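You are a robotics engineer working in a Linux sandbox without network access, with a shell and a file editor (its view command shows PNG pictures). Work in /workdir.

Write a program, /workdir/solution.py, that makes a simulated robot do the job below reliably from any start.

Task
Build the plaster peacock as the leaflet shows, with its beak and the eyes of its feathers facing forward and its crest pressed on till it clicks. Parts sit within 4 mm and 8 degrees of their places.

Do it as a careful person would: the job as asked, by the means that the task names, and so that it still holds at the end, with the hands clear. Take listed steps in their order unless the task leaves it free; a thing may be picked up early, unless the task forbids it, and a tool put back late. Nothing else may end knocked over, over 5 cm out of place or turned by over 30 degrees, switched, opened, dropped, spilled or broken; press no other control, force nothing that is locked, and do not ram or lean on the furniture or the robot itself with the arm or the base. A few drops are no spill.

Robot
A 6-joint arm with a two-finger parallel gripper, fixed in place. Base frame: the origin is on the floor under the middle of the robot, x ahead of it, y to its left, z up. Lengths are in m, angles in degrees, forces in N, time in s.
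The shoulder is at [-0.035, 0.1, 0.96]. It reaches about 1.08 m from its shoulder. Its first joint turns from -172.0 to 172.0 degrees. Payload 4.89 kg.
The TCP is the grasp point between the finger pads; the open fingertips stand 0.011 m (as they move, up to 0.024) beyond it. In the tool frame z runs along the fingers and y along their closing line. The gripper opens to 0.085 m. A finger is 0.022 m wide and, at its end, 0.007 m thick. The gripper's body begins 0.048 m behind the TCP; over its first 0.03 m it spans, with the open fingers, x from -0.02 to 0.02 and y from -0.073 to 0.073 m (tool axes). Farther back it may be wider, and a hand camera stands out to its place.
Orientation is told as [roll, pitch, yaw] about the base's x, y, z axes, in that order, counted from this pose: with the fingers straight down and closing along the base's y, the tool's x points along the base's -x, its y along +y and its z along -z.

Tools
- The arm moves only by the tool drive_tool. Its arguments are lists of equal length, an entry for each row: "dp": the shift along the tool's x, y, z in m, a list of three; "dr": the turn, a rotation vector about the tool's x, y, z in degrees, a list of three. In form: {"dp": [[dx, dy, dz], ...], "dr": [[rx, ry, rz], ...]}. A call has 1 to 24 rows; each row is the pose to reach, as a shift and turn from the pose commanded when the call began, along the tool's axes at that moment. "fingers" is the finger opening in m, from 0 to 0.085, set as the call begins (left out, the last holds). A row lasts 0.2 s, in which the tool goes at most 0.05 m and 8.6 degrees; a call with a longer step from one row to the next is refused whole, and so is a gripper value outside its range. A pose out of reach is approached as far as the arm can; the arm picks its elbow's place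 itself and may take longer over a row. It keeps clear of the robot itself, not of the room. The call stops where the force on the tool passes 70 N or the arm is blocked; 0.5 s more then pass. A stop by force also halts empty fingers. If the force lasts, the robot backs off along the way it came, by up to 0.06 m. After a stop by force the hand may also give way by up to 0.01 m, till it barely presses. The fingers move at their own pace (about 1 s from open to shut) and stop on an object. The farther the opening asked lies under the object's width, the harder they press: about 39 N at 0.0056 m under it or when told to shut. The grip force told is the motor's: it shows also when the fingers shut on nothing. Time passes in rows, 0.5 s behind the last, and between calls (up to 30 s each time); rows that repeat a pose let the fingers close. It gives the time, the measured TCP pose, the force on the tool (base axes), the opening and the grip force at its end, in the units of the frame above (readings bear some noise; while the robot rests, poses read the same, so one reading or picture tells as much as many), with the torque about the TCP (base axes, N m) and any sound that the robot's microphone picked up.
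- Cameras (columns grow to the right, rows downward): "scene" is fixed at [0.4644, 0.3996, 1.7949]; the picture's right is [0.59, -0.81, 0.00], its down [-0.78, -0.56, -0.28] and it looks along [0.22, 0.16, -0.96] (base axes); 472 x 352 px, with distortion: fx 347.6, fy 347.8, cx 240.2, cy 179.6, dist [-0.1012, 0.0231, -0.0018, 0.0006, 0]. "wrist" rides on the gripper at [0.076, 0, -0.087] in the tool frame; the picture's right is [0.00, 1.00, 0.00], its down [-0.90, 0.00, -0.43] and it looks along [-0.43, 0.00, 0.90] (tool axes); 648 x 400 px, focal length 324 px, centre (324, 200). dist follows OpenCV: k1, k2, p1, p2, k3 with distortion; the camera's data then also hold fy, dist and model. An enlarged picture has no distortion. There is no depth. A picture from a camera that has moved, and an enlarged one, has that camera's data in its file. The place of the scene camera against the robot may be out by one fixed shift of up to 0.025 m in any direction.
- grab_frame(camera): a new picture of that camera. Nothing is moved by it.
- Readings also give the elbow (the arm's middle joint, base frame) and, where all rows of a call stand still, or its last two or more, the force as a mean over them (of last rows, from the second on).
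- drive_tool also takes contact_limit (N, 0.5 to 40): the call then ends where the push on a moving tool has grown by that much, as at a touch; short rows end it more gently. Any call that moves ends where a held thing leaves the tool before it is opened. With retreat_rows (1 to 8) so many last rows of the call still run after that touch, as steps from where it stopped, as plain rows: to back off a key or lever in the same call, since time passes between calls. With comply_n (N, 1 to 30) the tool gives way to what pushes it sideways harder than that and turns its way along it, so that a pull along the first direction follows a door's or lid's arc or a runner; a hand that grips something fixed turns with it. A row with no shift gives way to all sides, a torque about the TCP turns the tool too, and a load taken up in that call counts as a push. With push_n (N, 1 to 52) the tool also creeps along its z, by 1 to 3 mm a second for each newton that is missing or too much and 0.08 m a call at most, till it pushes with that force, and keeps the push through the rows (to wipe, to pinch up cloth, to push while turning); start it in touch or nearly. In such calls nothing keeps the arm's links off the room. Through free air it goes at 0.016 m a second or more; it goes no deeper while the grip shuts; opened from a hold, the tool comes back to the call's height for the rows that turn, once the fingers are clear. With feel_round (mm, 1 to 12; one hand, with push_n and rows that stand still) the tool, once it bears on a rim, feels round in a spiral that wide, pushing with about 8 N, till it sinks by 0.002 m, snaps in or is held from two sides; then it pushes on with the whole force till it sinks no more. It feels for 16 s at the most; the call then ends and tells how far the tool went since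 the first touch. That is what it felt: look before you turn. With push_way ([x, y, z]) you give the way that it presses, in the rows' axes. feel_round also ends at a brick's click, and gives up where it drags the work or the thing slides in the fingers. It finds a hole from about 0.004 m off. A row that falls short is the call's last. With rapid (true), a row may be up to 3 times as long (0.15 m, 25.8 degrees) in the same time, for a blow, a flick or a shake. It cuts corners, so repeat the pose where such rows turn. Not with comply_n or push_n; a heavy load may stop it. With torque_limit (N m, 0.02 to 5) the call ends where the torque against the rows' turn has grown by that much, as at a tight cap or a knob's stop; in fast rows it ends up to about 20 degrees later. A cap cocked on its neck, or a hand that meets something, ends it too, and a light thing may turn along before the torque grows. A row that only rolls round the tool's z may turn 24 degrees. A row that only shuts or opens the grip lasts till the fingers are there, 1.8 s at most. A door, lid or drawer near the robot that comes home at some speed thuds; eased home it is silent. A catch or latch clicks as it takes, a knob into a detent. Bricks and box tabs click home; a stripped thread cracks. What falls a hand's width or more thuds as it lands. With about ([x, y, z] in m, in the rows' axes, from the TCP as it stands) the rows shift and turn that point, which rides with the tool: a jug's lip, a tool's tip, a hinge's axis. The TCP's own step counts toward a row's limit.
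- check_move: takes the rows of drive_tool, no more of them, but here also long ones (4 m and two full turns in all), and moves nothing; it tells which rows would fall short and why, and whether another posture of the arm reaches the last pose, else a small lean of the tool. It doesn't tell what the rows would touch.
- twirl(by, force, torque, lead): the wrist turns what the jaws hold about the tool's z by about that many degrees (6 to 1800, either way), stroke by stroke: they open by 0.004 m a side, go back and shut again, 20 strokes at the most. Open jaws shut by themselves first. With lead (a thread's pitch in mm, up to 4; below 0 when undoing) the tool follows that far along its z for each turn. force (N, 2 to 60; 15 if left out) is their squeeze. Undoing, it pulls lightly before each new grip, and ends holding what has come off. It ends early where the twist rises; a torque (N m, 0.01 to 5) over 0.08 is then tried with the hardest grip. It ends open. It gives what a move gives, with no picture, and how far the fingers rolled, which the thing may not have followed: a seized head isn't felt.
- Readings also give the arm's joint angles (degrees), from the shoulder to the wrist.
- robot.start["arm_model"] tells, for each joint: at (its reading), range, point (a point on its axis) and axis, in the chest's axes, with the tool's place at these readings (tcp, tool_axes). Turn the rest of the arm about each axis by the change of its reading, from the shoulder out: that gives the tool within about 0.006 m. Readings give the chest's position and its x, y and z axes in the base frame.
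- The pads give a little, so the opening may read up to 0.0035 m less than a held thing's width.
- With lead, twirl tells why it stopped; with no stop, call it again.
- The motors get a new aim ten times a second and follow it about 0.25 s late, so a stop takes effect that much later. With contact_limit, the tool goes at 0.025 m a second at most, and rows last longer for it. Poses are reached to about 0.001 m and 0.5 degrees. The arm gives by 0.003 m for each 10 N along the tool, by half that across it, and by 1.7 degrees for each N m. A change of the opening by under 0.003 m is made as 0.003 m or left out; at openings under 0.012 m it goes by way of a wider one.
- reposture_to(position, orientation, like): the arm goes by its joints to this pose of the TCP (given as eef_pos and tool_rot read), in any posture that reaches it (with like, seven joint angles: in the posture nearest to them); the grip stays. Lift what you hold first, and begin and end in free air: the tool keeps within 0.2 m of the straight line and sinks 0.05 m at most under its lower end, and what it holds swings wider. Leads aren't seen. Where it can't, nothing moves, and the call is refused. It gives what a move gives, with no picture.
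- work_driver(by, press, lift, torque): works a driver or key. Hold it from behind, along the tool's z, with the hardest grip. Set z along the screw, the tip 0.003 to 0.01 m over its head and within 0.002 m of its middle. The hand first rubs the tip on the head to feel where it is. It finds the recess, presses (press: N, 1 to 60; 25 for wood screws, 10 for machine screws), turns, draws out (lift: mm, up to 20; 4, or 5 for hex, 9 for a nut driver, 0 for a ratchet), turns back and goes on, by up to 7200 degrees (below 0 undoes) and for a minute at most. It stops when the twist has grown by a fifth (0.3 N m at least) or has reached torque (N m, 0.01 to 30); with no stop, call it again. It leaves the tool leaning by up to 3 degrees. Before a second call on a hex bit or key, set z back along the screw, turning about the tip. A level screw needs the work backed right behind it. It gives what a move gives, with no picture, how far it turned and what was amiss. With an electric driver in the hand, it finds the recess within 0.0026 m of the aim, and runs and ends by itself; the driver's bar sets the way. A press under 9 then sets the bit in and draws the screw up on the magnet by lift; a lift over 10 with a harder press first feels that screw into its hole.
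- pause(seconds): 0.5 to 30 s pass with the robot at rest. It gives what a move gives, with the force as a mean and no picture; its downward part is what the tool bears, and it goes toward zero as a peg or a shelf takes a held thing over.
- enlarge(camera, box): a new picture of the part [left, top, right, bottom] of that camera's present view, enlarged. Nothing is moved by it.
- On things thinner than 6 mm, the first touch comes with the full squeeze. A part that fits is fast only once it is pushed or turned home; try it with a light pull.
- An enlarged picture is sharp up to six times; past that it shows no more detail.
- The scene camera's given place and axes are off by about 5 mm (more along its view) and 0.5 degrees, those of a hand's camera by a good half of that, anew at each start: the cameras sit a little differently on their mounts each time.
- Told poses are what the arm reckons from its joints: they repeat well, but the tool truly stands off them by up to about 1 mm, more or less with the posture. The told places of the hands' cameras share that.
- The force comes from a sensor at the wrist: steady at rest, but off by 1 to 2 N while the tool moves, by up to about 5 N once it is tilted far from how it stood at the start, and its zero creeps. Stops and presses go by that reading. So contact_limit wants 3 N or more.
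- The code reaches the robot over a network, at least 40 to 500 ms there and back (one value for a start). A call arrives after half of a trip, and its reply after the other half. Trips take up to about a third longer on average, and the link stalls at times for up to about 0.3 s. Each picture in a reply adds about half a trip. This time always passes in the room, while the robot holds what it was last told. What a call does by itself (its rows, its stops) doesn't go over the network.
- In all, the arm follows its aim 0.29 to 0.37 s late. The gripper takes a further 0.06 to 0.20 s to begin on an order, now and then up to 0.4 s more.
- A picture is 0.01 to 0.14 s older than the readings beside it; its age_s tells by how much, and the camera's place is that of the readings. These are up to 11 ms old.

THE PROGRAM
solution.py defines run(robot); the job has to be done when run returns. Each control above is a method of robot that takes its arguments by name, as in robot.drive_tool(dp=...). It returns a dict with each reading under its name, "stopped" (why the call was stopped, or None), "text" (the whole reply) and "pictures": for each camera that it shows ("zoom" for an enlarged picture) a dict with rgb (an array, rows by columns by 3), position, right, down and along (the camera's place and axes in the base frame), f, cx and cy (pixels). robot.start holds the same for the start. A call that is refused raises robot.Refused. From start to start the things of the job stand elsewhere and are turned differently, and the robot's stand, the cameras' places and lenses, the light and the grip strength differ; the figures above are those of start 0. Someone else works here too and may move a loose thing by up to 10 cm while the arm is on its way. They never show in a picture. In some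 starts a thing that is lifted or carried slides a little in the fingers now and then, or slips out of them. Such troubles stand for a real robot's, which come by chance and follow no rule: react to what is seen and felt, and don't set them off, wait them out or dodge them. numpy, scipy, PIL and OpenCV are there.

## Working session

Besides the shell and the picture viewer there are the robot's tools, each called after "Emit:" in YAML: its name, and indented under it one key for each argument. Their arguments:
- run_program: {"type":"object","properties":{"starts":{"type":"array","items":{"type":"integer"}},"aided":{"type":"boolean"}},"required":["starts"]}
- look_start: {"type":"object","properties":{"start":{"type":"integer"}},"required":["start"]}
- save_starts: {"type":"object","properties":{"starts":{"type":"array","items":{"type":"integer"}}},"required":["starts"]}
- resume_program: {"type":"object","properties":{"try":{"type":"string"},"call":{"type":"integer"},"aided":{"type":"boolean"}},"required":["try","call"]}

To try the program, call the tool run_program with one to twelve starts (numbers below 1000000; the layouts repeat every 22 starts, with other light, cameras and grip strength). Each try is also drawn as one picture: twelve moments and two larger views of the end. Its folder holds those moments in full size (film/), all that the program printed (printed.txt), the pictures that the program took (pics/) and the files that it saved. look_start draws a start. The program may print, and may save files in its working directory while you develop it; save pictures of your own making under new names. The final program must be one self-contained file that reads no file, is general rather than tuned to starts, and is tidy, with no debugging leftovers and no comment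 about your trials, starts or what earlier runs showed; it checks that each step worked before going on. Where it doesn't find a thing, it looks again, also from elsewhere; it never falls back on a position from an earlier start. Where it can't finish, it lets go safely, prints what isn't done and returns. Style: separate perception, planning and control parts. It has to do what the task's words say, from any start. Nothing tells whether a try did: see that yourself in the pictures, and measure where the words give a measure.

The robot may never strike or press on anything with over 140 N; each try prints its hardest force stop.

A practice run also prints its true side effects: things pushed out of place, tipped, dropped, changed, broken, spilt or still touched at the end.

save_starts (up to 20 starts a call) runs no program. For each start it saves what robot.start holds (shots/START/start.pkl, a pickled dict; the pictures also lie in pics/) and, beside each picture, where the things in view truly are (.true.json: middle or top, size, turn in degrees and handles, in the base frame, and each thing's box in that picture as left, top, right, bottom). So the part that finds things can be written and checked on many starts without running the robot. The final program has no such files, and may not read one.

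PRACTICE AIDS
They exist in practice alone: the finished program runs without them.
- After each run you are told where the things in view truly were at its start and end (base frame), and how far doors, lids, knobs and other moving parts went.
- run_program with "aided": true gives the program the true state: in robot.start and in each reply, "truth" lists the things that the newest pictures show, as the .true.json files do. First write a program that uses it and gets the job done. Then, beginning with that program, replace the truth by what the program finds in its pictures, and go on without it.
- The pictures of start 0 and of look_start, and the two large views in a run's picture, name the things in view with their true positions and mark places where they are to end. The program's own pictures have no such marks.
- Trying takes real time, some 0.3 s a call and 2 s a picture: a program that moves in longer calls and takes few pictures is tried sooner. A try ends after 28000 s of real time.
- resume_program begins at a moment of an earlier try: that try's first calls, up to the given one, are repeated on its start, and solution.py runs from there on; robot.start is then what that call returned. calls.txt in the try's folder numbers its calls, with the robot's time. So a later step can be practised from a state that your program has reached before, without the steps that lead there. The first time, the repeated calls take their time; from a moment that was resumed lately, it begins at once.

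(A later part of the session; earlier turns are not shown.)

```bash
cd /workdir && cat src/c1_fit.py; cat dev/t36.py; cat dev/debug.py
```

```text
# ============================================================================
# Perception: pictures, paints, and fitting a model's edges to a picture
# ============================================================================

# Hue, its tolerance and the least saturation of the coloured paints.
HUES = {"blue": (222, 22, 0.33), "green": (113, 41, 0.33), "teal": (177, 24, 0.28), "pink": (336, 20, 0.3),
        "purple": (277, 36, 0.2), "yellow": (47, 16, 0.64), "gold": (44, 24, 0.6)}


def ramp(value, middle, width):
    return np.clip((value - middle) / width + 0.5, 0, 1)


def likeness(paint, hsv):
    """How much colours look like a paint: 0 to 1, or a relative brightness for the plain paints."""
    hue, saturation, value = hsv[..., 0], hsv[..., 1], hsv[..., 2]
    if paint == "dark":
        return -np.log(value + 0.06)
    if paint == "wood":
        return 2.5 * np.log(value + 0.06)
    if paint == "stud":
        return saturation * np.cos(np.radians(hue - 25))
    if paint == "white":
        return 0.6 * np.log(value + 0.06) - 3.5 * np.minimum(saturation, 0.45)
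    middle, tolerance, least = HUES[paint]
    like = ramp(-abs((hue - middle + 180) % 360 - 180), -tolerance, 10) * ramp(saturation, least, 0.14)
    like *= ramp(value, 0.07, 0.04)
    if paint == "yellow":
        like = np.maximum(like, ramp(-abs(hue - 60), -15, 6) * ramp(saturation, 0.45, 0.1) * ramp(value, 0.15, 0.1))
    if paint in ("gold", "yellow"):
        glint = ramp(value, 0.8, 0.08) * ramp(-abs(hue - 58), -13, 6) * ramp(saturation, 0.2, 0.1)
        like = np.maximum(like, glint)
    if paint == "gold":
        like = np.maximum(like, ramp(value, 0.82, 0.06) * ramp(-saturation, -0.22, 0.1))
    if paint == "pink":  # Overexposed pink turns magenta.
        like = np.maximum(like, ramp(value, 0.9, 0.08) * ramp(-abs(hue - 313), -15, 6) * ramp(saturation, least, 0.14))
    return like


def shows_paint(paint, hsv):
    if paint == "white":
        return (hsv[..., 1] < 0.27) & (hsv[..., 2] > 0.22)
    return likeness(paint, hsv) > (1.2 if paint == "dark" else 0.5)


def told_camera(data):
    axes = np.array([data["right"], data["down"], data["along"]]).T
    return rigid(Rotation.from_matrix(axes).as_matrix(), data["position"])


class Picture:
    """An undistorted picture with its camera; columns and rows count from the picture's corner."""

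    def __init__(self, data, told, correction=np.eye(4), hand=None):
        self.told, self.camera = told, told @ correction
        self.f, self.centre = data["f"], np.array([data["cx"], data["cy"]])
        self.rgb = cv2.GaussianBlur(np.asarray(data["rgb"], np.float32) / 255, (0, 0), 0.7)
        self.size = np.array(self.rgb.shape[1::-1])
        self.hand, self.load = [hand] if hand else [], {}

    def balance(self, gains):
        """Takes a colour cast out; channels that are overexposed stay so."""
        glare = ramp(self.rgb, 0.96, 0.08)
        self.rgb = np.clip(self.rgb * np.float32(gains), glare, 1)

    def with_hand(self, things):
        """The things and the hand; what it held is put where it was when the picture was taken."""
        return [self.load.get(thing, thing) for thing in things] + self.hand

    def project(self, points, camera=None):
        local = moved(inverse(self.camera if camera is None else camera), points)
        return self.centre + self.f * local[..., :2] / np.maximum(local[..., 2:], 0.01)

    def rays(self, pixels):
        flat = (pixels - self.centre) / self.f
        return unit(np.concatenate([flat, np.ones(flat.shape[:-1] + (1,))], -1)) @ self.camera[:3, :3].T

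    def on_level(self, pixels, height):
        """Where the pixels' rays meet a level plane."""
        rays = self.rays(pixels)
        return self.camera[:3, 3] + rays * (height - self.camera[2, 3]) / np.minimum(rays[..., 2:], -1e-3)

    def shows(self, pixels, border=0):
        return ((pixels >= border) & (pixels < self.size - border)).all(-1)

    def pixels_per_metre(self, point):
        return self.f / np.linalg.norm(point - self.camera[:3, 3])

    def colours(self, pixels):
        at = (pixels - 0.5).astype(np.float32)
        return cv2.remap(self.rgb, at[..., 0], at[..., 1], cv2.INTER_LINEAR, borderMode=cv2.BORDER_REPLICATE)

    def mask(self, paint):
        """Where a coloured paint shows without glare."""
        hsv = cv2.cvtColor(self.rgb, cv2.COLOR_RGB2HSV)
        return shows_paint(paint, hsv) & (hsv[..., 1] > (0.45 if paint == "gold" else 0.1))

    def first_hits(self, pixels, things):
        """For each pixel the depth, the thing and the paint that it should show."""
        rays = self.rays(pixels)
        depths = np.full(len(rays), np.inf)
        owners, paints = np.full(len(rays), None), np.full(len(rays), "", "U8")
        for thing in things:
            back = inverse(thing.pose)
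            origin, local = moved(back, self.camera[:3, 3]), rays @ back[:3, :3].T
            for piece in thing.kind.pieces:
                here = piece.ray_depths(origin, local)
                nearer = here < depths
                depths[nearer], owners[nearer], paints[nearer] = here[nearer], thing, piece.paint
        return depths, owners, paints


class Edges:
    """The edges that a thing should show in a picture, and where they are found within `reach` metres."""

    def __init__(self, thing, picture, others, reach):
        self.picture, self.height = picture, thing.kind.corners[-1, 2]
        self.scale = picture.pixels_per_metre(thing.middle)
        self._predict(thing, others, reach)
        self.found, self.seen = self.pixels.copy(), np.zeros(len(self.pixels), bool)
        if len(self.pixels):
            self._search(np.maximum(reach * self.scale + self.slacks, 2.5))

    def _predict(self, thing, others, reach):
        picture, rows = self.picture, []
        self.across, sideways = np.zeros(3), np.zeros(2)
        spacing = max(3.0, thing.kind.radius * self.scale / 28)
        eye = moved(inverse(thing.pose), picture.camera[:3, 3])
        for piece in thing.kind.pieces:
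            if not piece.traced or (piece.printed and (piece.radius < reach or piece.edge_on(eye))):
                continue
            flat = picture.project(moved(thing.pose, piece.points))
            order = cv2.convexHull(flat.astype(np.float32), returnPoints=False).ravel()
            a, b = order, np.roll(order, -1)
            lengths = np.linalg.norm(flat[b] - flat[a], axis=1) + 1e-9
            ends = np.cumsum(lengths)
            count = int(np.clip(ends[-1] / spacing, 4, 400))
            along = (np.arange(count) + 0.5) * ends[-1] / count
            side = np.searchsorted(ends, along)
            share = 1 - (ends[side] - along)[:, None] / lengths[side, None]
            normals = ((flat[b] - flat[a])[side] / lengths[side, None])[:, ::-1] * [1, -1]
            row = (piece.points[a[side]] * (1 - share) + piece.points[b[side]] * share, normals,
                   np.full(count, piece.paint, "U8"), np.full(count, piece.slack))
            if piece.edge_on(eye):  # The rounded ends of a blade fade into glare.
                faces = picture.project(moved(thing.pose, [piece.centre, piece.centre + piece.across * MM]))
                self.across, sideways = thing.pose[:3, :3] @ piece.across, unit(faces[1] - faces[0])
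                row = [column[abs(normals @ sideways) > 0.97] for column in row]
            rows.append(row)
        points, normals, paints, slacks = (np.concatenate(column) for column in zip(*rows))
        world = moved(thing.pose, points)
        pixels = picture.project(world)
        own = np.linalg.norm(world - picture.camera[:3, 3], axis=1)
        probes = np.concatenate([pixels + normals * offset for offset in (-0.8, 0.8, 3.0, 2.5 * MM * self.scale)])
        things = [thing] + picture.with_hand(other for other in others if other is not thing)
        depths, owners, met = (column.reshape(4, -1) for column in picture.first_hits(probes, things))
        in_front = (owners != thing) & (depths < own - 3 * MM)
        covered = in_front[1] | in_front[2] | (in_front[3] & (met[3] != "hand"))
        keep = (picture.shows(pixels, 4) & (owners[0] == thing) & (met[0] == paints) & ~covered
                & (met[1] != paints) & (met[2] != paints))
        self.points, self.normals, self.paints = points[keep], normals[keep], paints[keep]
        self.pixels, self.slacks, self.places = pixels[keep], slacks[keep] * self.scale, world[keep]
        self.flanks = abs(self.normals @ sideways) > 0.7

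    def _search(self, reaches):
        offsets = np.arange(-np.ceil(reaches.max()) - 3, np.ceil(reaches.max()) + 3.1, 0.5)
        line = self.pixels[:, None] + offsets[None, :, None] * self.normals[:, None]
        sideways = self.normals[:, None, ::-1] * [1, -1]
        profile = np.mean([self.picture.colours(line + k * sideways) for k in (-1, 0, 1)], axis=0)
        hsv = cv2.cvtColor(profile, cv2.COLOR_RGB2HSV)
        like = np.zeros(profile.shape[:2])
        for paint in set(self.paints):
            like[self.paints == paint] = likeness(paint, hsv[self.paints == paint])
        inner = offsets[3:-3]
        fall = like[:, :-6] - like[:, 6:]
        slope = np.linalg.norm(profile[:, 2:-4] - profile[:, 4:-2], axis=2)
        contrast = np.linalg.norm(profile[:, :-6] - profile[:, 6:], axis=2)
        fall[(abs(inner) > reaches[:, None] + 2) | (contrast < 0.05)] = 0
        score = np.clip(fall, 0, 1) * np.sqrt(slope) * np.exp(-0.5 * (inner / reaches[:, None]) ** 2)
        best = score.argmax(1)
        near = abs(inner - inner[best, None]) < 1.1
        best = np.where(near, slope, 0).argmax(1)
        near = abs(inner - inner[best, None]) < 1.1
        weights = near * (slope + 1e-6) ** 2
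        self.found = self.pixels + self.normals * ((weights @ inner) / weights.sum(1))[:, None]
        self.seen = np.where(near, fall, 0).max(1) > 0.35

    def misses(self, pose, camera=None):
        """By how many pixels the model at this pose misses each edge that was found.

        The flanks of a blade that is seen edge-on tell only of shifts across it.
        """
        shifts = moved(pose, self.points) - self.places
        shifts[self.flanks] = np.outer(shifts[self.flanks] @ self.across, self.across)
        return ((self.picture.project(self.places + shifts, camera) - self.found) * self.normals).sum(1)[self.seen]

    def residuals(self, pose, camera, reach, swells=(0.0,)):
        """Weighted misses; by `swells`, from its foot to its top, the thing looks bigger than its model."""
        swell = np.interp(self.points[self.seen, 2], np.linspace(0, self.height, len(swells)), swells)
        noise = np.hypot(0.4, 0.1 * MM * self.scale) + 3 * self.slacks[self.seen]
        width = np.maximum(1.5 * noise, reach * self.scale / 3)
        misses = self.misses(pose, camera) + swell * self.scale
        softened = np.sign(misses) * width * np.sqrt(np.log1p((misses / width) ** 2))
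        return softened / noise / np.sqrt(max(1.0, len(misses) / 40))

    def counts(self, pose):
        """The numbers of a Match."""
        matched = abs(self.misses(pose)) < np.hypot(1.0, 0.45 * MM * self.scale) + self.slacks[self.seen]
        return matched.sum(), len(self.points), (matched & (self.points[self.seen, 2] < 0.1 * MM)).sum()


class Match(namedtuple("Match", "found expected at_foot")):
    """How many edge points were found where the model expects them, and how many of these lie at its lower end."""

    @property
    def share(self):
        return self.found / max(self.expected, 20)

    @property
    def evidence(self):
        return 2 * self.found - self.expected


def fit(thing, pictures, others, spread, reaches=(4 * MM, 2 * MM, 1 * MM, 0.6 * MM), pivot=None):
    """Moves the thing to where the pictures show it; tells how many of its edges agree with them.

    `spread` tells how far it may be off along and about the axes of the `pivot` frame.
    """
    start, step = thing.pose, np.zeros(10)
    pivot = start if pivot is None else pivot
    rest = inverse(pivot) @ start
    for reach in reaches:
        edges = [Edges(thing, picture, others, reach) for picture in pictures]

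        def residuals(x):
            pose = pivot @ twist(x[:6] * spread) @ rest
            return np.concatenate([x] + [e.residuals(pose, None, reach, x[6:] * 0.2 * MM) for e in edges])

        step = least_squares(residuals, step, max_nfev=12, xtol=1e-4, ftol=1e-4).x
        thing.pose = pivot @ twist(step[:6] * spread) @ rest
    return Match(*np.sum([e.counts(thing.pose) for e in edges], axis=0))


def calibrate(plinth, pictures, others):
    """Finds the hand camera's error on its mount from pictures of the plinth; returns the correction."""
    spread = np.array([20 * MM, 20 * MM, 10 * MM, 0.05, 0.05, 5, 3 * MM, 3 * MM, 4 * MM, 0.4, 0.4, 0.4])
    start, step = plinth.pose, np.zeros(12)
    for reach in np.array([24, 18, 12, 8, 5, 3, 2, 1, 1]) * MM:
        edges = [Edges(plinth, picture, others, reach) for picture in pictures]

        def residuals(x):
            pose, correction = start @ twist((x * spread)[:6]), twist((x * spread)[6:])
            return np.concatenate([3 * x] + [e.residuals(pose, e.picture.told @ correction, max(reach, 2 * MM))
                                             for e in edges])

        step = least_squares(residuals, step, max_nfev=15).x
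        plinth.pose, correction = start @ twist((step * spread)[:6]), twist((step * spread)[6:])
        for picture in pictures:
            picture.camera = picture.told @ correction
    return correction
exec(open('/workdir/dev/load.py').read());exec(open('/workdir/dev/draw.py').read())
log=pickle.load(open('runs/036_start263/log.pkl','rb'));e=log[63];pic=as_picture(e)
things=[Thing(kind_of(n),p) for n,p in e[7]];t=things[0]
p0=t.pose@inverse(twist(np.array([0,45.6,12.3,28.4,0,.1])/SC))
pivot=e[5]@shift(0,0,.02)
for sw in (0,-5,5,-25,25):
    t.pose=pivot@turn('y',sw)@inverse(pivot)@p0
    m=fit(t,[pic],things,np.array([2*MM,.5*MM,1.5*MM,1,3,1]),np.array([6,3,1.5,.8,.6])*MM,pivot)
    print(sw,m,paint_past_peg(t,pic,things),untwist(inverse(p0)@t.pose)*SC)
t.pose=p0
eye=moved(inverse(p0),pic.camera[:3,3]);print(eye,[abs(p.across@unit(eye-p.centre)) for p in t.kind.pieces])
cv2.imwrite('m0.png',draw(pic,[t],1,''))
for g in grips_of(GREEN):
    cam=(g.tool@CAMERA)[:3,3]
    if abs(g.tool[0,1])>.9 and g.tool[2,3]>.05 and g.touch[0,3]==0 and g.tool[0,1]>0: print(round(g.cost,2),(g.tool[:3,2]).round(2),(cam*1e3).round(),g.shows_peg,round(abs(unit(cam-GREEN.pieces[0].centre)[1]),2))


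import pickle as _pk,time as _tm,sys as _sys,traceback as _tb
np.set_printoptions(precision=1,suppress=True,linewidth=200)
SC=np.array([1e3]*3+[1]*3);LOG=[];RIGS=[];T0=_tm.time();REC=[];CALLS=[0]
def D(*a): print('%4.0f c%d'%(_tm.time()-T0,CALLS[0]),*a,file=open('debug.txt','a'))
def wrap(owner,name):
    def deco(f):
        old=getattr(owner,name) if owner else globals()[name]
        new=lambda *a,**k: f(old,*a,**k)
        setattr(owner,name,new) if owner else globals().__setitem__(name,new)
    return deco
def caller(n=3): return _sys._getframe(n).f_code.co_name
@wrap(Rig,'__init__')
def _(old,s,robot):
    class R:
        start=robot.start;Refused=robot.Refused
        def __getattr__(_,n): return getattr(robot,n)
        def enlarge(_,**k):
            r=robot.enlarge(**k);TRUTH.append(r.get('truth'));return r
    old(s,R());RIGS.append(s)
TRUTH=[]
def terr(t,i):
    T=TRUTH[i]
    if not T: return ''
    T=T.get('things',T) if isinstance(T,dict) else T
    if isinstance(T,dict): T=[x for v in T.values() for x in (v['things'] if isinstance(v,dict) else v)]
    c=[x for x in T if t.kind.name in x['name']]
    if not c: return ''
    x=min(c,key=lambda x:np.linalg.norm(x['centre']-t.middle))
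    return f" TRUE {(x['centre']-t.middle)@t.pose[:3,:3]*1e3} tilt {x['tilt']}/{lean(t.pose[:3,2]):.1f}"

@wrap(Rig,'look')
def _(old,s,points=None):
    p=old(s,points);CALLS[0]+=1
    LOG.append((caller(),cv2.imencode('.png',(p.rgb*255+.5).astype(np.uint8))[1],p.camera,p.f,p.centre,s.arm.pose,s.arm.width,[(str(t),t.pose) for t in s.world.things],p.told));p.index=len(LOG)-1
    return p
@wrap(Arm,'note')
def _(old,s,reply):
    if not hasattr(s,'pose'): return old(s,reply)
    CALLS[0]+=1
    extra=[l for l in reply['text'].split('\n') if l and not l.startswith(('clock','eef','tool','joint','elbow','chest','ft_','force','gripper','finger','mean force'))]
    extra=[l for l in extra if any(w in l.lower() for w in ('sound','click','thud','crack','left','short','hear','block'))]
    if extra: D('      SAYS',[l[:140] for l in extra])
    return old(s,reply)
@wrap(None,'recognise')
def _(old,kind,picture,point,level,others):
    t,sc=old(kind,picture,point,level,others);REC.append((picture.index,str(t),point,level,[(str(o),o.pose) for o in others]))
    if sc<.8 and sc>.55 or t.pose[2,2]<.9 and sc>.55: D(f'  #{picture.index} recognise {t} {sc:.2f} at {t.middle*1e3} yaw {heading(t.pose[:,0]):.0f} up {t.pose[2,2]:.2f}')
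    return t,sc
@wrap(None,'recognise_fallen')
def _(old,kind,pictures,point,others):
    t,sc=old(kind,pictures,point,others)
    for p in pictures: LOG[p.index]=LOG[p.index][:7]+([(str(t),t.pose)]+LOG[p.index][7],)+LOG[p.index][8:]
    D(f'  #{[p.index for p in pictures]} FALLEN {t} {sc:.2f} from {point*1e3} at {t.middle*1e3} yaw {heading(t.pose[:,0]):.0f} up {t.pose[2,:3]}',terr(t,pictures[-1].index))
    return t,sc
def fitlog(name,pics):
    @wrap(None,name)
    def _(old,t,*a,**k):
        p0=t.pose;m=old(t,*a,**k);pp=a[pics];pp=pp if isinstance(pp,list) else [pp]
        for p in pp if caller() not in('refine','seat_in_blocks') and not(caller()=='judge' and not any(t.seat.place is q for q in PLACES)) else []: LOG[p.index]=LOG[p.index][:7]+([(str(t),t.pose)]+[(str(o),p.load.get(o,o).pose) for o in RIGS[0].world.things if o is not t and not(o.kind is t.kind and gap(o.pose,p0)[0]<.004)],)+LOG[p.index][8:]
        ref=t.home() if name=='fit_seated' else p0
        if caller() not in('refine','seat_in_blocks') and not(caller()=='judge' and not any(t.seat.place is q for q in PLACES)): D(f'    #{[p.index for p in pp]} {name} {t} {m.share:.2f}/{m.expected}',untwist(inverse(ref)@t.pose)*SC,terr(t,pp[-1].index))
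        return m
fitlog('on_table',0);fitlog('in_block',0);fitlog('fit_seated',0);fitlog('fit_held',1)
@wrap(Rig,'nose')
def _(old,s,tool,stride,limit):
    r=old(s,tool,stride,limit);f=_sys._getframe(2);f=f.f_back if f.f_code.co_name in('lower','rise_from_rim') else f
    if 'seat' in f.f_locals and s.held:
        h=f.f_locals['seat'].pose@f.f_locals['spin'];D('    nose',limit,r,'off',untwist(inverse(h)@s.held.pose)*SC,'F',s.arm.force@h[:3,:3],'sq %.0f'%s.arm.squeeze)
    elif r: D('    nose',caller(),limit,'touched; short by',untwist(inverse(tool)@s.arm.pose)*SC,'F',s.arm.force)
    return r
@wrap(Arm,'follow')
def _(old,s,poses,**k):
    r=old(s,poses,**k)
    if not r and not k and gap(s.pose,poses[-1])[0]>2.5*MM: D('    SHORT',caller(),len(poses),untwist(inverse(poses[-1])@s.pose)*SC,joints_for(s.pose,50))
    return r
@wrap(Scout,'review')
def _(old,s,t):
    old(s,t);D('  review',t,untwist(inverse(t.seat.pose)@t.pose)*SC,terr(t,len(LOG)-1))
@wrap(Hands,'close_on')
def _(old,s,t,g):
    try: old(s,t,g)
    finally: D('  close_on',t,'cost %.2f'%g.cost,'tool',untwist(g.tool@turn('x',180))*SC,'w %.1f/%.1f'%(s.arm.width*1e3,g.width*1e3),'sq %.0f'%s.arm.squeeze)
@wrap(Hands,'take')
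def _(old,s,t,seats,k): D('TAKE',t,len(seats),t.middle*1e3);old(s,t,seats,k)
@wrap(Hands,'put')
def _(old,s,seats,k): D('PUT',s.rig.held,len(seats));old(s,seats,k)
@wrap(Hands,'slide_plinth')
def _(old,s,g,poses): D('SLIDE',untwist(poses[0])*SC,untwist(poses[-1])*SC);old(s,g,poses)
@wrap(Job,'take_stock')
def _(old,s): D('STOCK');old(s);D('  missing',[k.paint for k in s.scout.missing()],'blocks',len(s.world.all_of(BLOCK)),'corr',untwist(s.rig.arm.correction)*SC)
@wrap(Trouble,'__init__')
def _(old,s,*a):
    old(s,*a)
    if a[0] not in ('a pose is out of reach','no free path'): D('TROUBLE',*a)
@wrap(None,'run')
def _(old,robot):
    try: old(robot)
    finally:
        w=RIGS[0].world;D('END')
        _pk.dump(TRUTH,open('truth.pkl','wb'));_pk.dump(LOG,open('log.pkl','wb'));_pk.dump((REC,[(str(t),t.pose) for t in w.things],w.level,np.packbits(w.table.usable),np.packbits(w.table.outline),RIGS[0].arm.correction),open('world.pkl','wb'))
Job.MOST_TROUBLES=4
STATES={};PLACES=[p for st in STEPS for p in st.places]
@wrap(Job,'advance')
def _(old,s,step):
    w=s.world
    if not s.rig.held:
        ix=lambda p:next((i for i,q in enumerate(PLACES) if q is p),p)
        STATES[CALLS[0]]=([(str(t),t.pose,t.seat and (w.things.index(t.seat.host) if t.seat.host in w.things else -1,ix(t.seat.place),t.seat.depth)) for t in w.things],w.level,np.packbits(w.table.usable),np.packbits(w.table.outline),s.rig.arm.correction,s.rig.arm.mount,s.scout.azimuth,s.site_ready)
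        _pk.dump(STATES,open('states.pkl','wb'))
    old(s,step)
```

```bash
cd /workdir && export OMP_NUM_THREADS=1; ls dev; cat dev/load.py; sed -n 1,75p runs/052_start1032/debug.txt | cut -c1-210
```

```text
D.pkl
brief.py
cal3.pkl
cast.py
cast2.py
colors.py
debug.py
dims.py
draw.py
drops.py
dry.py
ed.py
endcheck.py
exp1.py
exp2.py
exp3.py
exp4.py
exp5.py
exp_common.py
expn.py
holds.py
hues.py
jumps.py
k.py
lg.sh
lib0.py
lint.py
load.py
meas1.py
meas2.py
meas3.py
meas4.py
mk.py
model.py
refine.py
res.py
sheet.py
show.py
show2.py
showlog.py
slab.py
st.py
sub.py
t1.py
t10.py
t11.py
t12.py
t13.py
t14.py
t15.py
t16.py
t17.py
t18.py
t2.py
t20.py
t21.py
t22.py
t23.py
t24.py
t25.py
t26.py
t27.py
t28.py
t29.py
t3.py
t30.py
t31.py
t32.py
t33.py
t34.py
t35.py
t36.py
t37.py
t38.py
t39.py
t4.py
t5.py
t6.py
t7.py
t8.py
t9.py
truthworld.py
viz.py
import glob,pickle,sys,time,os
for _f in sorted(glob.glob('/workdir/src/*.py')): exec(compile(open(_f).read(),_f,'exec'))
np.set_printoptions(precision=2,suppress=True,linewidth=170)
sys.path.insert(0,'/workdir');from mont import mont
SC=np.array([1e3]*3+[1]*3)
   0 c0 STOCK
  12 c6   #0 recognise plinth 0.77 at [544.8 653.4 787.3] yaw 52 up 1.00
  14 c6     #[0, 1, 2] on_table leaflet 0.61/389 [ 2.6 -0.3  0.4 -0.1  0.1  2.4] 
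  96 c35   missing [] blocks 2 corr [ 0.2  0.1 -4.6 -0.   0.3 -0.2]
 130 c35 SLIDE [539.8 654.9 740.7   0.    0.   52.1] [464.8 609.9 740.7   0.    0.  102.1]
 146 c39     #[22] on_table plinth 0.97/207 [-0.3 -0.1  0.2 -0.1 -0.1 -0. ]  TRUE [ 0.6 -0.  -0.9] tilt 0/0.1
 154 c43   close_on plinth cost 0.00 tool [   0.    41.8   80.    -0.     0.  -180. ] w 21.9/22.4 sq 20
 178 c51     #[23, 24] on_table plinth 0.97/420 [ 1.5  0.1 -0.2 -0.1  0.  -0.1]  TRUE [ 0.3  0.4 -0.6] tilt 0/0.1
 182 c51 TAKE body 0 [502.5 847.8 762.2]
 198 c56     #[26] on_table body 0.96/107 [-4.2  1.5  1.4 -0.3  0.2 -0.2]  TRUE [-0.4 -2.  -2.6] tilt 0/0.3
 202 c58     #[28] on_table body 0.95/108 [ 0.  -0.   1.4 -0.3  0.1 -0. ]  TRUE [-0.4 -2.  -2.6] tilt 0/0.4
 210 c62   close_on body cost 0.12 tool [  0.    3.4  31.4 -15.7  15.7  89. ] w 49.7/50.7 sq 19
 216 c64     #[29] fit_held body 0.93/113 [ 0.   0.4 -0.4  0.9  0.1  0.2]  TRUE [ 0.2 -2.6 -2.4] tilt 0/0.4
 216 c64 PUT body 0
 251 c70     #[31] fit_held body 0.73/111 [ 0.2  1.3 -1.3  1.  -0.3 -0.6]  TRUE [-0.5 -1.4 -1.4] tilt 2/1.3
 262 c72     nose set_down 3 touched; short by [ -7.3   0.1 -18.1   0.1  -0.3   0. ] F [ 0.1 -0.8 -0.5]
 267 c74 TAKE green feather 2 [345.9 827.7 810.3]
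 285 c80     #[32] on_table block 0.88/90 [ 0.  -0.2 -0.   0.  -0.  -0.2]  TRUE [ 0.7 -0.5 -0.7] tilt 0/0.0
 287 c81     #[33] in_block green feather 1.00/47 [ 0.  -0.1  0.  -0.  -0.   0.1]  TRUE [ 0.7 -0.2 -0.7] tilt 0/0.0
 296 c85   close_on green feather cost 0.12 tool [ 0.  -0.3 94.  -0.  20.   0. ] w 8.1/8.7 sq 19
 304 c87     #[34] fit_held green feather 0.92/93 [ 0.  -0.3 -0.   0.1 -0.   0.2]  TRUE [1.4 0.5 0.2] tilt 0/0.2
 304 c87 PUT green feather 2
 338 c94     #[36] fit_held green feather 0.96/100 [ 0.7 -0.1 -0.1 -0.1 -0.4  0.1]  TRUE [0.9 0.3 0.4] tilt 60/60.3
 338 c94     #[35] on_table plinth 0.98/179 [ 0.5  0.2  0.  -0.1  0.   0.1]  TRUE [-0.3  0.2 -0.8] tilt 0/0.1
 342 c95     nose 4 False off [ 0.8 -0.6 31.5 -0.4 -0.3 -0.1] F [ 0.1 -1.4 -0.6] sq 19
 345 c96     #[37] fit_held green feather 0.93/100 [ 0.2 -0.  -0.   0.  -0.1 -0. ]  TRUE [-0.1  0.7  0.1] tilt 60/60.4
 345 c96     #[37] on_table plinth 0.98/106 [-0.1 -0.2  0.   0.1  0.1 -0.3]  TRUE [-0.3  0.5 -0.8] tilt 0/0.1
 350 c97     nose 4 False off [ 0.2 -0.2 27.   0.1 -0.  -0.4] F [-0.2 -0.6 -0.3] sq 18
 367 c99     nose 5 True off [-0.3  0.4 -0.1  0.6 -0.2 -0. ] F [-0.5 -1.5 -0.4] sq 19
 372 c100     nose 7 False off [-0.1  0.7 -0.7  0.5 -0.1  0. ] F [-1.8 -0.9  5.8] sq 18
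 400 c109     #[38, 39] on_table plinth 0.96/293 [ 0.6  0.4 -0.  -0.1 -0.1 -0.2]  TRUE [-0.8 -0.  -0.7] tilt 0/0.1
 400 c109     #[38, 39] fit_seated green feather 1.00/423 [ 0.7 -0.4  1.3  0.9 -2.8  0.9]  TRUE [-0.6  1.3 -1.4] tilt 63/62.9
 401 c109 TAKE green feather 1 [291.4 853.5 810.7]
 415 c113     #[40] on_table block 0.99/99 [ 0.4  0.1  0.1 -0.  -0.1 -0. ]  TRUE [ 0.4 -0.6 -0.8] tilt 0/0.1
 417 c114     #[41] in_block green feather 1.00/46 [-0.  -0.  -0.  -0.1  0.  -0.1]  TRUE [ 0.5 -0.3 -0.8] tilt 0/0.1
 426 c118   close_on green feather cost 0.03 tool [  0.   -0.3  94.   15.7  -0.  179.3] w 8.1/8.7 sq 19
 437 c120     #[42] fit_held green feather 0.77/30 [ 30.   -2.2 -13.7  -1.  -17.1  -0.4]  TRUE [-17.1   0.9  10.3] tilt 23/17.2
 437 c120 PUT green feather 1
 462 c125     #[44] fit_held green feather 0.81/32 [10.1 -1.9  0.2 -0.9 -5.2 -0.5]  TRUE [-20.6   0.7  12.8] tilt 40/5.3
 462 c125     #[43] on_table block 0.88/40 [-0.3 -0.2  0.   0.   0.   0.1]  TRUE [-0.3 -0.7 -0.7] tilt 0/0.0
 474 c128     #[46] fit_held green feather 0.80/20 [-0.1 -0.1 -0.  -0.1  0.   0.1]  TRUE [-20.1   0.9  12.5] tilt 46/0.4
 474 c128     #[45] on_table block 0.79/34 [-0.2 -0.1  0.   0.   0.   0. ]  TRUE [-0.2 -0.6 -0.7] tilt 0/0.0
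 480 c129     nose 4 False off [-0.8 -0.2 27.1 -0.1  0.4  0.1] F [ 0.6  0.2 -0.3] sq 25
 483 c130     #[47] fit_held green feather 0.77/26 [-0.  0. -0.  0.  0.  0.]  TRUE [-20.9   1.4  13.1] tilt 46/0.4
 483 c130     #[47] on_table block 0.74/39 [-0.  -0.3  0.   0.   0.  -0. ]  TRUE [-0.2 -0.4 -0.7] tilt 0/0.0
 486 c131     nose 4 False off [ 1.6  3.6 26.9 -0.1 -0.4 -0.3] F [ 0.4  0.7 -0.1] sq 25
 489 c132     nose 4 False off [ 0.3  5.1 23.4  0.3 -0.1  0.1] F [ 1.   0.6 -0.5] sq 25
 502 c134     nose 5 False off [-0.2  3.5 -5.9 -0.   0.2  0.1] F [ 0.6  0.7 -0.1] sq 25
 509 c135     nose 4 False off [ 0.1 -0.2 23.3 -0.3 -0.1 -0.4] F [ 0.7  0.4 -1.2] sq 25
 521 c137     nose 5 False off [ 1.1 -0.3 -6.   0.2 -0.1  0. ] F [-0.1  0.6 -0.1] sq 24
 524 c138     nose 7 False off [ 1.1 -0.3 -8.1  0.2 -0.1  0. ] F [0.6 0.8 0.1] sq 25
 540 c144   #48 recognise green feather 0.58 at [671.8 594.4 756. ] yaw 143 up 0.17
 553 c148   #50 recognise green feather 0.61 at [671.4 577.2 756.1] yaw -45 up 0.18
 558 c150   #51 recognise green feather 0.72 at [655.7 585.4 755.8] yaw -43 up 0.18
 565 c152   #52 recognise green feather 0.65 at [676.7 562.6 755.7] yaw -44 up 0.18
 594 c160   #55 recognise green feather 0.71 at [652.9 558.4 755.5] yaw -44 up 0.18
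 594 c160 TROUBLE the green feather is not to be seen in the block
 594 c160 STOCK
 611 c165     #[56, 57] on_table plinth 0.98/399 [-0.  -0.2 -0.3 -0.2  0.  -0.1]  TRUE [-0.9  0.1 -0.4] tilt 0/0.2
 629 c170     #[58, 59] on_table plinth 0.97/296 [ 0.3  0.1  0.2 -0.  -0.1  0.1]  TRUE [-1.   0.1 -0.9] tilt 0/0.1
 629 c170     #[58, 59] fit_seated green feather 1.00/423 [ 0.7 -0.3  1.3  0.8 -2.8  1. ]  TRUE [-0.8  1.4 -1.2] tilt 63/62.9
 654 c178   #65 recognise green feather 0.60 at [700.4 568.2 755.7] yaw -42 up 0.18
 674 c184   #70 recognise green feather 0.63 at [686.2 572.1 755.7] yaw -42 up 0.18
 690 c189   #74 recognise green feather 0.73 at [676.  584.6 755.7] yaw -41 up 0.18
 718 c196   #[75, 76, 77] FALLEN green feather 0.88 from [679.  563.6 775.8] at [661.8 559.7 784. ] yaw -46 up [-1.  -0.   0.2]  TRUE [ 0.   0.3 -0.1] tilt 77/76.9
 718 c196     #[60, 68, 73] on_table block 0.90/297 [ 0.8 -0.   0.   0.   0.   0. ] 
 718 c196     #[60, 68, 73] on_table block 0.91/223 [ 1.6  1.1  0.2  0.1  0.  -0.1] 
 718 c196   missing [] blocks 2 corr [ 0.2  0.1 -4.6 -0.   0.3 -0.2]
 721 c196 TAKE pink feather 0 [719.7 503.6 810.9]
 736 c199     #[78] on_table block 0.99/104 [-1.8 -0.7 -0.   0.  -0.  -0.3]  TRUE [ 0.1 -0.7 -0.7] tilt 0/0.0
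 738 c200     #[79] in_block pink feather 0.94/51 [ 0.  -0.7  0.  -0.1 -0.   0.2]  TRUE [ 0.4  0.2 -0.6] tilt 0/0.1
 748 c204   close_on pink feather cost 0.00 tool [   0.    -0.3   94.    -0.     0.  -180. ] w 8.1/8.7 sq 19
 755 c206     #[80] fit_held pink feather 0.86/81 [ 0.4 -0.4  0.  -0.1 -0.2  0. ]  TRUE [ 0.4 -0.2  0.1] tilt 1/0.4
 755 c206 PUT pink feather 0
 760 c208     #[82] fit_held pink feather 0.88/81 [ 0.  0.  0.  0. -0.  0.]  TRUE [ 0.4 -0.2  0.1] tilt 0/0.4
```

```bash
cd /workdir && tail -45 runs/052_start338/debug.txt | cut -c1-210; grep -l STATES dev/*.py; grep -l states.pkl dev/*.py
```

```text
1081 c336     #[113, 114] fit_seated green feather 0.99/357 [-0.1 -0.3  0.7  0.  -3.   1.2]  TRUE [ 0.9  0.4 -0.4] tilt 63/63.0
1081 c336     #[113, 114] fit_seated green feather 0.96/359 [-0.7 -0.8  0.8  0.4  2.7 -0.7]  TRUE [ 0.1  1.1 -0.8] tilt 63/62.7
1081 c336     #[113, 114] fit_seated body 0.96/183 [ 0.5  1.  -0.9  1.1 -0.6 -0.1]  TRUE [-0.3 -0.1  0.3] tilt 0/1.2
1082 c336     #[113, 114] fit_seated purple feather 0.98/401 [-0.3 -0.   0.5 -0.2 -0.1  0.8]  TRUE [-0.3  0.6 -0.4] tilt 0/0.3
1097 c342   #118 recognise neck 0.76 at [811.7 282.5 748.5] yaw -121 up -0.03
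1105 c345     #[115, 117, 120] on_table block 0.97/344 [-0.2  0.   0.1  0.   0.   0.2] 
1105 c345     #[115, 117, 120] on_table block 0.98/350 [0.  0.5 0.2 0.  0.  0. ] 
1105 c345   missing [] blocks 2 corr [ 2.  -1.4 -4.2  0.3  0.2 -0.2]
1105 c345 TAKE neck 0 [811.7 282.5 748.5]
1106 c345 TROUBLE there is no way to take the neck
1106 c345 STOCK
1116 c349     #[121, 122] on_table plinth 0.88/296 [ 0.1  0.   0.6 -0.1 -0.   0.1]  TRUE [-0.3 -0.2 -0.3] tilt 0/0.1
1125 c353     #[123, 124] on_table plinth 0.96/315 [-0.2  0.2  0.1 -0.2 -0.1 -0.3]  TRUE [-0.1 -0.5  0.1] tilt 0/0.3
1125 c353     #[123, 124] fit_seated pink feather 0.98/404 [ 0.1 -0.1  0.7  0.1 -2.8  1.4]  TRUE [ 0.4 -0.4  0.5] tilt 23/22.9
1125 c353     #[123, 124] fit_seated pink feather 0.96/403 [-0.7 -0.7  0.8 -0.1  2.9 -0.5]  TRUE [-0.1 -0.1  0.4] tilt 23/22.8
1126 c353     #[123, 124] fit_seated yellow feather 0.98/386 [ 0.6 -0.5  0.8 -0.2 -3.2  1.8]  TRUE [0.3 0.5 0.4] tilt 43/43.3
1126 c353     #[123, 124] fit_seated yellow feather 0.95/386 [-0.5 -0.5  0.6 -0.5  2.9 -1.2]  TRUE [-0.3  0.1  0.2] tilt 43/42.8
1127 c353     #[123, 124] fit_seated green feather 0.98/359 [ 0.2 -0.6  0.9  0.2 -3.   1.4]  TRUE [ 0.9  0.2 -0.5] tilt 63/63.1
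1127 c353     #[123, 124] fit_seated green feather 0.97/359 [-0.4 -0.3  0.7  0.2  3.  -0.7]  TRUE [-0.5  0.3 -0.5] tilt 63/62.9
1127 c353     #[123, 124] fit_seated body 0.97/183 [ 0.7  1.1 -1.1  1.1 -0.6 -0.1]  TRUE [-0.3 -0.5  0.8] tilt 0/1.1
1128 c353     #[123, 124] fit_seated purple feather 0.98/401 [-0.4 -0.   0.5 -0.1  0.   1.2]  TRUE [-0.2  0.3 -0.2] tilt 0/0.3
1141 c359   #128 recognise neck 0.76 at [812.3 282.2 748.5] yaw -121 up -0.03
1147 c362     #[125, 127, 130] on_table block 0.96/340 [ 0.2 -0.2 -0.1  0.   0.  -0.1] 
1147 c362     #[125, 127, 130] on_table block 0.99/351 [ 0.3  0.   0.1  0.  -0.1 -0.1] 
1148 c362   missing [] blocks 2 corr [ 2.  -1.4 -4.2  0.3  0.2 -0.2]
1148 c362 TAKE neck 0 [812.3 282.2 748.5]
1148 c362 TROUBLE there is no way to take the neck
1148 c362 STOCK
1158 c366     #[131, 132] on_table plinth 0.87/305 [ 0.3  0.1  0.4 -0.   0.   0.3]  TRUE [-0.4 -0.3 -0.1] tilt 0/0.0
1166 c370     #[133, 134] on_table plinth 0.93/319 [-0.1 -0.2  0.1 -0.2  0.  -0. ]  TRUE [-0.4 -0.3  0.2] tilt 0/0.2
1167 c370     #[133, 134] fit_seated pink feather 0.97/402 [-0.   0.1  0.7  0.  -2.8  1.1]  TRUE [ 0.4 -0.3  0.6] tilt 23/22.8
1167 c370     #[133, 134] fit_seated pink feather 0.96/402 [-0.8 -0.8  0.9  0.1  2.8 -0.2]  TRUE [-0.   0.2  0.2] tilt 23/22.8
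1167 c370     #[133, 134] fit_seated yellow feather 0.98/386 [ 0.3 -0.1  0.7 -0.3 -3.2  1.9]  TRUE [0.5 0.4 0.6] tilt 43/43.2
1167 c370     #[133, 134] fit_seated yellow feather 0.94/387 [-0.7 -1.1  0.8 -0.5  2.8 -1.2]  TRUE [-0.2  0.6  0. ] tilt 43/42.8
1167 c370     #[133, 134] fit_seated green feather 0.99/358 [ 0.1 -0.4  0.9 -0.  -3.2  1.1]  TRUE [ 1.1  0.3 -0.4] tilt 63/63.2
1167 c370     #[133, 134] fit_seated green feather 0.97/360 [-0.7 -0.8  0.8  0.4  2.8 -0.9]  TRUE [-0.3  0.7 -0.7] tilt 63/62.8
1168 c370     #[133, 134] fit_seated body 0.96/183 [ 0.4  1.  -1.2  1.1 -0.6 -0.2]  TRUE [-0.3 -0.3  0.8] tilt 0/1.1
1168 c370     #[133, 134] fit_seated purple feather 0.98/401 [-0.3  0.1  0.6  0.  -0.1  0.8]  TRUE [-0.3  0.4 -0.2] tilt 0/0.2
1181 c376   #138 recognise neck 0.74 at [812.  282.2 748.5] yaw -121 up -0.02
1187 c379     #[135, 137, 140] on_table block 0.97/343 [-0.1  0.2  0.1  0.   0.  -0. ] 
1187 c379     #[135, 137, 140] on_table block 0.98/350 [-0.1 -0.1  0.2  0.   0.   0. ] 
1187 c379   missing [] blocks 2 corr [ 2.  -1.4 -4.2  0.3  0.2 -0.2]
1188 c379 TAKE neck 0 [812.  282.2 748.5]
1188 c379 TROUBLE there is no way to take the neck
1188 c379 END
dev/debug.py
dev/debug.py
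dev/res.py
dev/st.py
dev/t32.py
```

```bash
cd /workdir && export OMP_NUM_THREADS=1; cat dev/st.py dev/res.py dev/draw.py dev/show2.py; cat dev/t35.py; ls runs | tail -80 | tr '\n' ' '; sed -n '/^class Room/,/^class Path/p' src/d1_motion.py
```

```text
exec(open('/workdir/dev/load.py').read());exec(open('/workdir/dev/draw.py').read())
PLACES=[p for st in STEPS for p in st.places]
def state(run,call=None):
    S=pickle.load(open(f'/workdir/runs/{run}/states.pkl','rb'));things,level,us,ol,*_=S[call or max(S)];w=World();w.level=level
    w.things=[Thing(kind_of(n),p) for n,p,_ in things]
    for t,(_,_,q) in zip(w.things,things):
        if q: t.seat=Seat(w.things[q[0]],PLACES[q[1]] if isinstance(q[1],int) else q[1],q[2])
    sh=w.table.usable.shape;w.table.usable,w.table.outline=(np.unpackbits(a)[:sh[0]*sh[1]].reshape(sh)>0 for a in (us,ol))
    return w
COL=dict(green=(0,160,0),yellow=(0,200,230),pink=(160,80,255),purple=(160,0,110),blue=(255,60,0),teal=(150,150,0),white=(230,230,230),gold=(0,140,200),wood=(120,170,210),side=(90,130,170),dark=(0,0,0),stud=(0,140,200))
def top(w,title='',extra=()):
    px=lambda p:np.c_[(1.1-p[:,1])*450,(1.05-p[:,0])*450].astype(np.int32)
    im=np.full((450,540,3),60,np.uint8);P=w.table.places()[w.table.usable]
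    for x,y in px(P): cv2.circle(im,(int(x),int(y)),1,(70,100,140),-1)
    ps=[(moved(t.pose,p.points),p.paint) for t in [*w.things,*extra] for p in t.kind.pieces]
    for pts,paint in sorted(ps,key=lambda a:a[0][:,2].max()): cv2.fillConvexPoly(im,cv2.convexHull(px(pts)),COL[paint])
    c=px(SHOULDER[None])[0];[cv2.circle(im,tuple(map(int,c)),int(r*450),(255,255,255),1) for r in(.02,.9)]
    cv2.putText(im,title,(4,16),0,.55,(0,0,255),2);return im
# python dev/res.py RUN CALL [extra files]: builds a solution that goes on from the saved state
import sys,pickle,zlib,base64,os
S=pickle.load(open(f'/workdir/runs/{sys.argv[1]}/states.pkl','rb'))
if len(sys.argv)<3: print(list(S));sys.exit()
c=int(sys.argv[2]);b=base64.b64encode(zlib.compress(pickle.dumps(S[c]))).decode()
open('/tmp/res.py','w').write(f'''
import zlib,base64
_S=_pk.loads(zlib.decompress(base64.b64decode("{b}")));CALLS[0]={c}
_K=dict(plinth=PLINTH,body=BODY,neck=NECK,crest=CREST,block=BLOCK,leaflet=LEAFLET,green=GREEN,yellow=YELLOW,pink=PINK,purple=PURPLE)
@wrap(Job,'__init__')
def _(old,s,robot):
    class R:
        start=dict(robot.start);Refused=robot.Refused
        def __getattr__(_,n): return getattr(robot,n)
    R.start['pictures']=dict(scene=None,wrist=dict(right=[1,0,0],down=[0,1,0],along=[0,0,1],position=[0,0,0]))
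    old(s,R());w=s.world
    things,w.level,us,ol,s.rig.arm.correction,s.rig.arm.mount,s.scout.azimuth,s.site_ready=_S
    w.things=[Thing(_K[n.split()[0]],p) for n,p,_ in things]
    for t,(_,_,q) in zip(w.things,things):
        if q: t.seat=Seat(w.things[q[0]],PLACES[q[1]] if isinstance(q[1],int) else q[1],q[2])
    sh=w.table.usable.shape;w.table.usable,w.table.outline=(np.unpackbits(a)[:sh[0]*sh[1]].reshape(sh)>0 for a in (us,ol))
_first=[1]
@wrap(Job,'take_stock')
def _(old,s):
    if not(_first and _first.pop()): old(s)
''')
os.system('python /workdir/dev/mk.py /workdir/dev/debug.py /tmp/res.py '+' '.join(sys.argv[3:]))
def as_picture(l):
    name,rgb,cam,f,c,tool,width,poses=l[:8]
    if rgb.ndim<3: rgb=cv2.imdecode(rgb,1)
    d=dict(rgb=rgb,position=cam[:3,3],right=cam[:3,0],down=cam[:3,1],along=cam[:3,2],f=f,cx=c[0],cy=c[1])
    p=Picture(d,cam,np.eye(4),Thing(hand_kind(round(width,3)),tool));p.rgb=rgb.astype(np.float32)/255
    return p
def kind_of(n):
    n=n.split()[0];return dict(plinth=PLINTH,body=BODY,neck=NECK,crest=CREST,block=BLOCK,leaflet=LEAFLET,green=GREEN,yellow=YELLOW,pink=PINK,purple=PURPLE)[n]
def draw(p,things,scale=1,title=''):
    im=cv2.resize((p.rgb[:,:,::-1]*255).astype(np.uint8),None,fx=scale,fy=scale,interpolation=cv2.INTER_CUBIC)
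    for t in things:
        if (moved(inverse(p.camera),t.middle)[2]<.03): continue
        e=Edges(t,p,things,MM)
        for (x,y),s in zip(e.pixels*scale,e.seen): cv2.circle(im,(int(x),int(y)),1,(0,255,0) if s else (0,0,255),-1)
    cv2.putText(im,title,(4,16),0,.55,(0,0,255),2)
    return im
exec(open('/workdir/dev/load.py').read());exec(open('/workdir/dev/draw.py').read())
ims=[]
for a in sys.argv[1:]:
    d,ii=a.split(':');log=pickle.load(open(glob.glob(f'runs/{d}*/log.pkl')[0] if '_' not in d else f'runs/{d}/log.pkl','rb'))
    for i in ii.split(','):
        raw=i.endswith('r');i=int(i.rstrip('r'))
        ims.append(draw(as_picture(log[i]),[] if raw else [Thing(kind_of(n),p) for n,p in log[i][7]],1,f'{d} {i} {log[i][0]}'))
cv2.imwrite('m0.png',mont(ims,3 if len(ims)!=4 else 2))
import re,glob,sys,numpy as np
n=0
for f in sorted(glob.glob('runs/03[2-9]_*/debug.txt')+glob.glob('runs/04*_*/debug.txt')):
    if sys.argv[1:] and not any(a in f for a in sys.argv[1:]): continue
    prev=None
    for l in open(f):
        m=re.search(r'#\[(\d+)\] fit_held (.*?) (\d\.\d+)/(\d+) \[(.*?)\]\s+TRUE \[(.*?)\] tilt (\S+)',l)
        if 'close_on' in l: prev=None;co=l.split('close_on')[1].strip()[:70]
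        if not m: continue
        n+=1
        st=np.array(m[5].split(),float);er=np.array(m[6].split(),float)
        if np.linalg.norm(er)>40: continue
        big=np.linalg.norm(st[:3])>5 or np.linalg.norm(st[3:])>5
        bad=np.linalg.norm(er)>3.2
        if (big and 'feather' in m[2]) or (bad and not prev): print(f.split('/')[1][:12],m[1],m[2],m[3],m[4],'step',st,'err',er,m[7],'BAD' if bad else '')
        prev=bad
print(n)
035_start235 035_start236 035_start237 035_start239 035_start240 035_start241 035_start245 036_start255 036_start257 036_start258 036_start259 036_start261 036_start262 036_start263 036_start267 037_start262 038_start262 039_start262 040_start262 041_start262 042_start262 043_start262 044_start263 044_start286 044_start287 044_start288 044_start290 044_start291 044_start292 044_start293 044_start294 044_start295 044_start296 044_start297 045_start1002 045_start1003 045_start1004 045_start1005 045_start1006 045_start1007 045_start1008 045_start1009 045_start1010 045_start1011 046_start1003 046_start1008 047_start1012 047_start1013 047_start1014 047_start1015 047_start1016 047_start1017 047_start1018 047_start1019 047_start1020 047_start1021 047_start1022 047_start1023 048_start1024 048_start1025 048_start1026 048_start1027 048_start1028 048_start1029 048_start1030 048_start1031 048_start1032 048_start1033 052_start1018 052_start1019 052_start1021 052_start1024 052_start1032 052_start301 052_start306 052_start316 052_start332 052_start338 052_start352 052_start354 class Room:
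    """The table and the things on it, for telling how far the arm keeps off them (AMPLE at most)."""

    CELL = 24 * MM

    def __init__(self, things, level):
        self.level = level
        self.points = np.vstack([[(0, 0, -1)]] + [moved(thing.pose, thing.kind.skin) for thing in things])
        grid = np.floor(self.points / self.CELL)
        _, first, self.cell_of = np.unique(grid @ (1e6, 1e3, 1), return_index=True, return_inverse=True)
        self.cells = (grid[first] + 0.5) * self.CELL

    def tree(self):
        return cKDTree(self.points)

    def over_table(self, tool, opening):
        """The pads may come nearer to the table than the rest of the hand."""
        low, high = hand_boxes(round(opening, 3))
        lowest = np.minimum(low * tool[2, :3], high * tool[2, :3]).sum(1) + tool[2, 3] - self.level
        return min(AMPLE, lowest[2:].min(), 2 * lowest[:2].min() + 2 * MM)

    def round_hand(self, tool, opening):
        boxes, back = hand_boxes(round(opening, 3)), inverse(tool)
        cells = moved(back, self.cells)
        close = np.linalg.norm(cells - (0.01, 0, -0.08), axis=1) < 0.19
        close[close] = box_distances(cells[close], boxes) < AMPLE + self.CELL * 0.87
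        near = moved(back, self.points[close[self.cell_of]])
        return box_distances(near, boxes).min(initial=self.over_table(tool, opening))

    def round_arm(self, tool, joints):
        line = np.r_[arm_line(joints)[1:], moved(tool, [(0, 0, -0.2)])]
        links, offsets = np.diff(line, axis=0), self.cells[:, None] - line[:-1]
        shares = np.clip((offsets * links).sum(2) / (links * links).sum(1), 0, 1)
        nearest = np.linalg.norm(offsets - shares[..., None] * links, axis=2).min()
        return min(nearest - self.CELL / 2, line[:, 2].min() - self.level) - 0.068

    def round_thing(self, kind, pose):
        """Leaves the table out."""
        return min(AMPLE, self.tree.query(moved(pose, kind.skin), distance_upper_bound=AMPLE)[0].min())

    def hides(self, point, eye, margin):
        """Whether something stands in the line of sight to a point on a thing."""
        line = point + np.outer(np.arange(0.025, 0.15, 2 * MM), unit(eye - point))
        return self.tree.query(line, distance_upper_bound=AMPLE)[0].min() < margin

    def round_robot(self, joints, opening, load=None):
        """`load` is the kind of a held thing and its pose in the tool frame."""
        tool = tool_at(joints)
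        free = min(self.round_hand(tool, opening), self.round_arm(tool, joints))
        if load and free > 0:
            kind, pose = load[0], tool @ load[1]
            free = min(free, self.round_thing(kind, pose), moved(pose, kind.points)[:, 2].min() - self.level)
        return free


def joint_rows(start, end, stride):
    """Joint angles on the straight way between two postures; the tool moves `stride` at most from each to the next."""
    tools = [tool_at(joints) for joints in np.linspace(start, end, 7)]
    longest = max(max(far, angle * 0.0054) for far, angle in map(gap, tools, tools[1:]))
    return np.linspace(start, end, int(6.3 * longest / stride) + 2)[1:]


def raised(tool, height):
    """The posture with the tool that much higher, drawn in toward the shoulder as far as need be."""
    inward = unit((SHOULDER - tool[:3, 3]) * (1, 1, 0))
    postures = (joints_for(rigid(position=UP * height + inward * draw) @ tool, 5) for draw in np.arange(0, 0.3, 0.02))
    return next((joints for joints in postures if joints is not None), None)


class Path:
```

```bash
cd /workdir && export OMP_NUM_THREADS=1; python dev/show2.py 052_start1032:42,42r,44r,46r
```

```text
(no output)
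```

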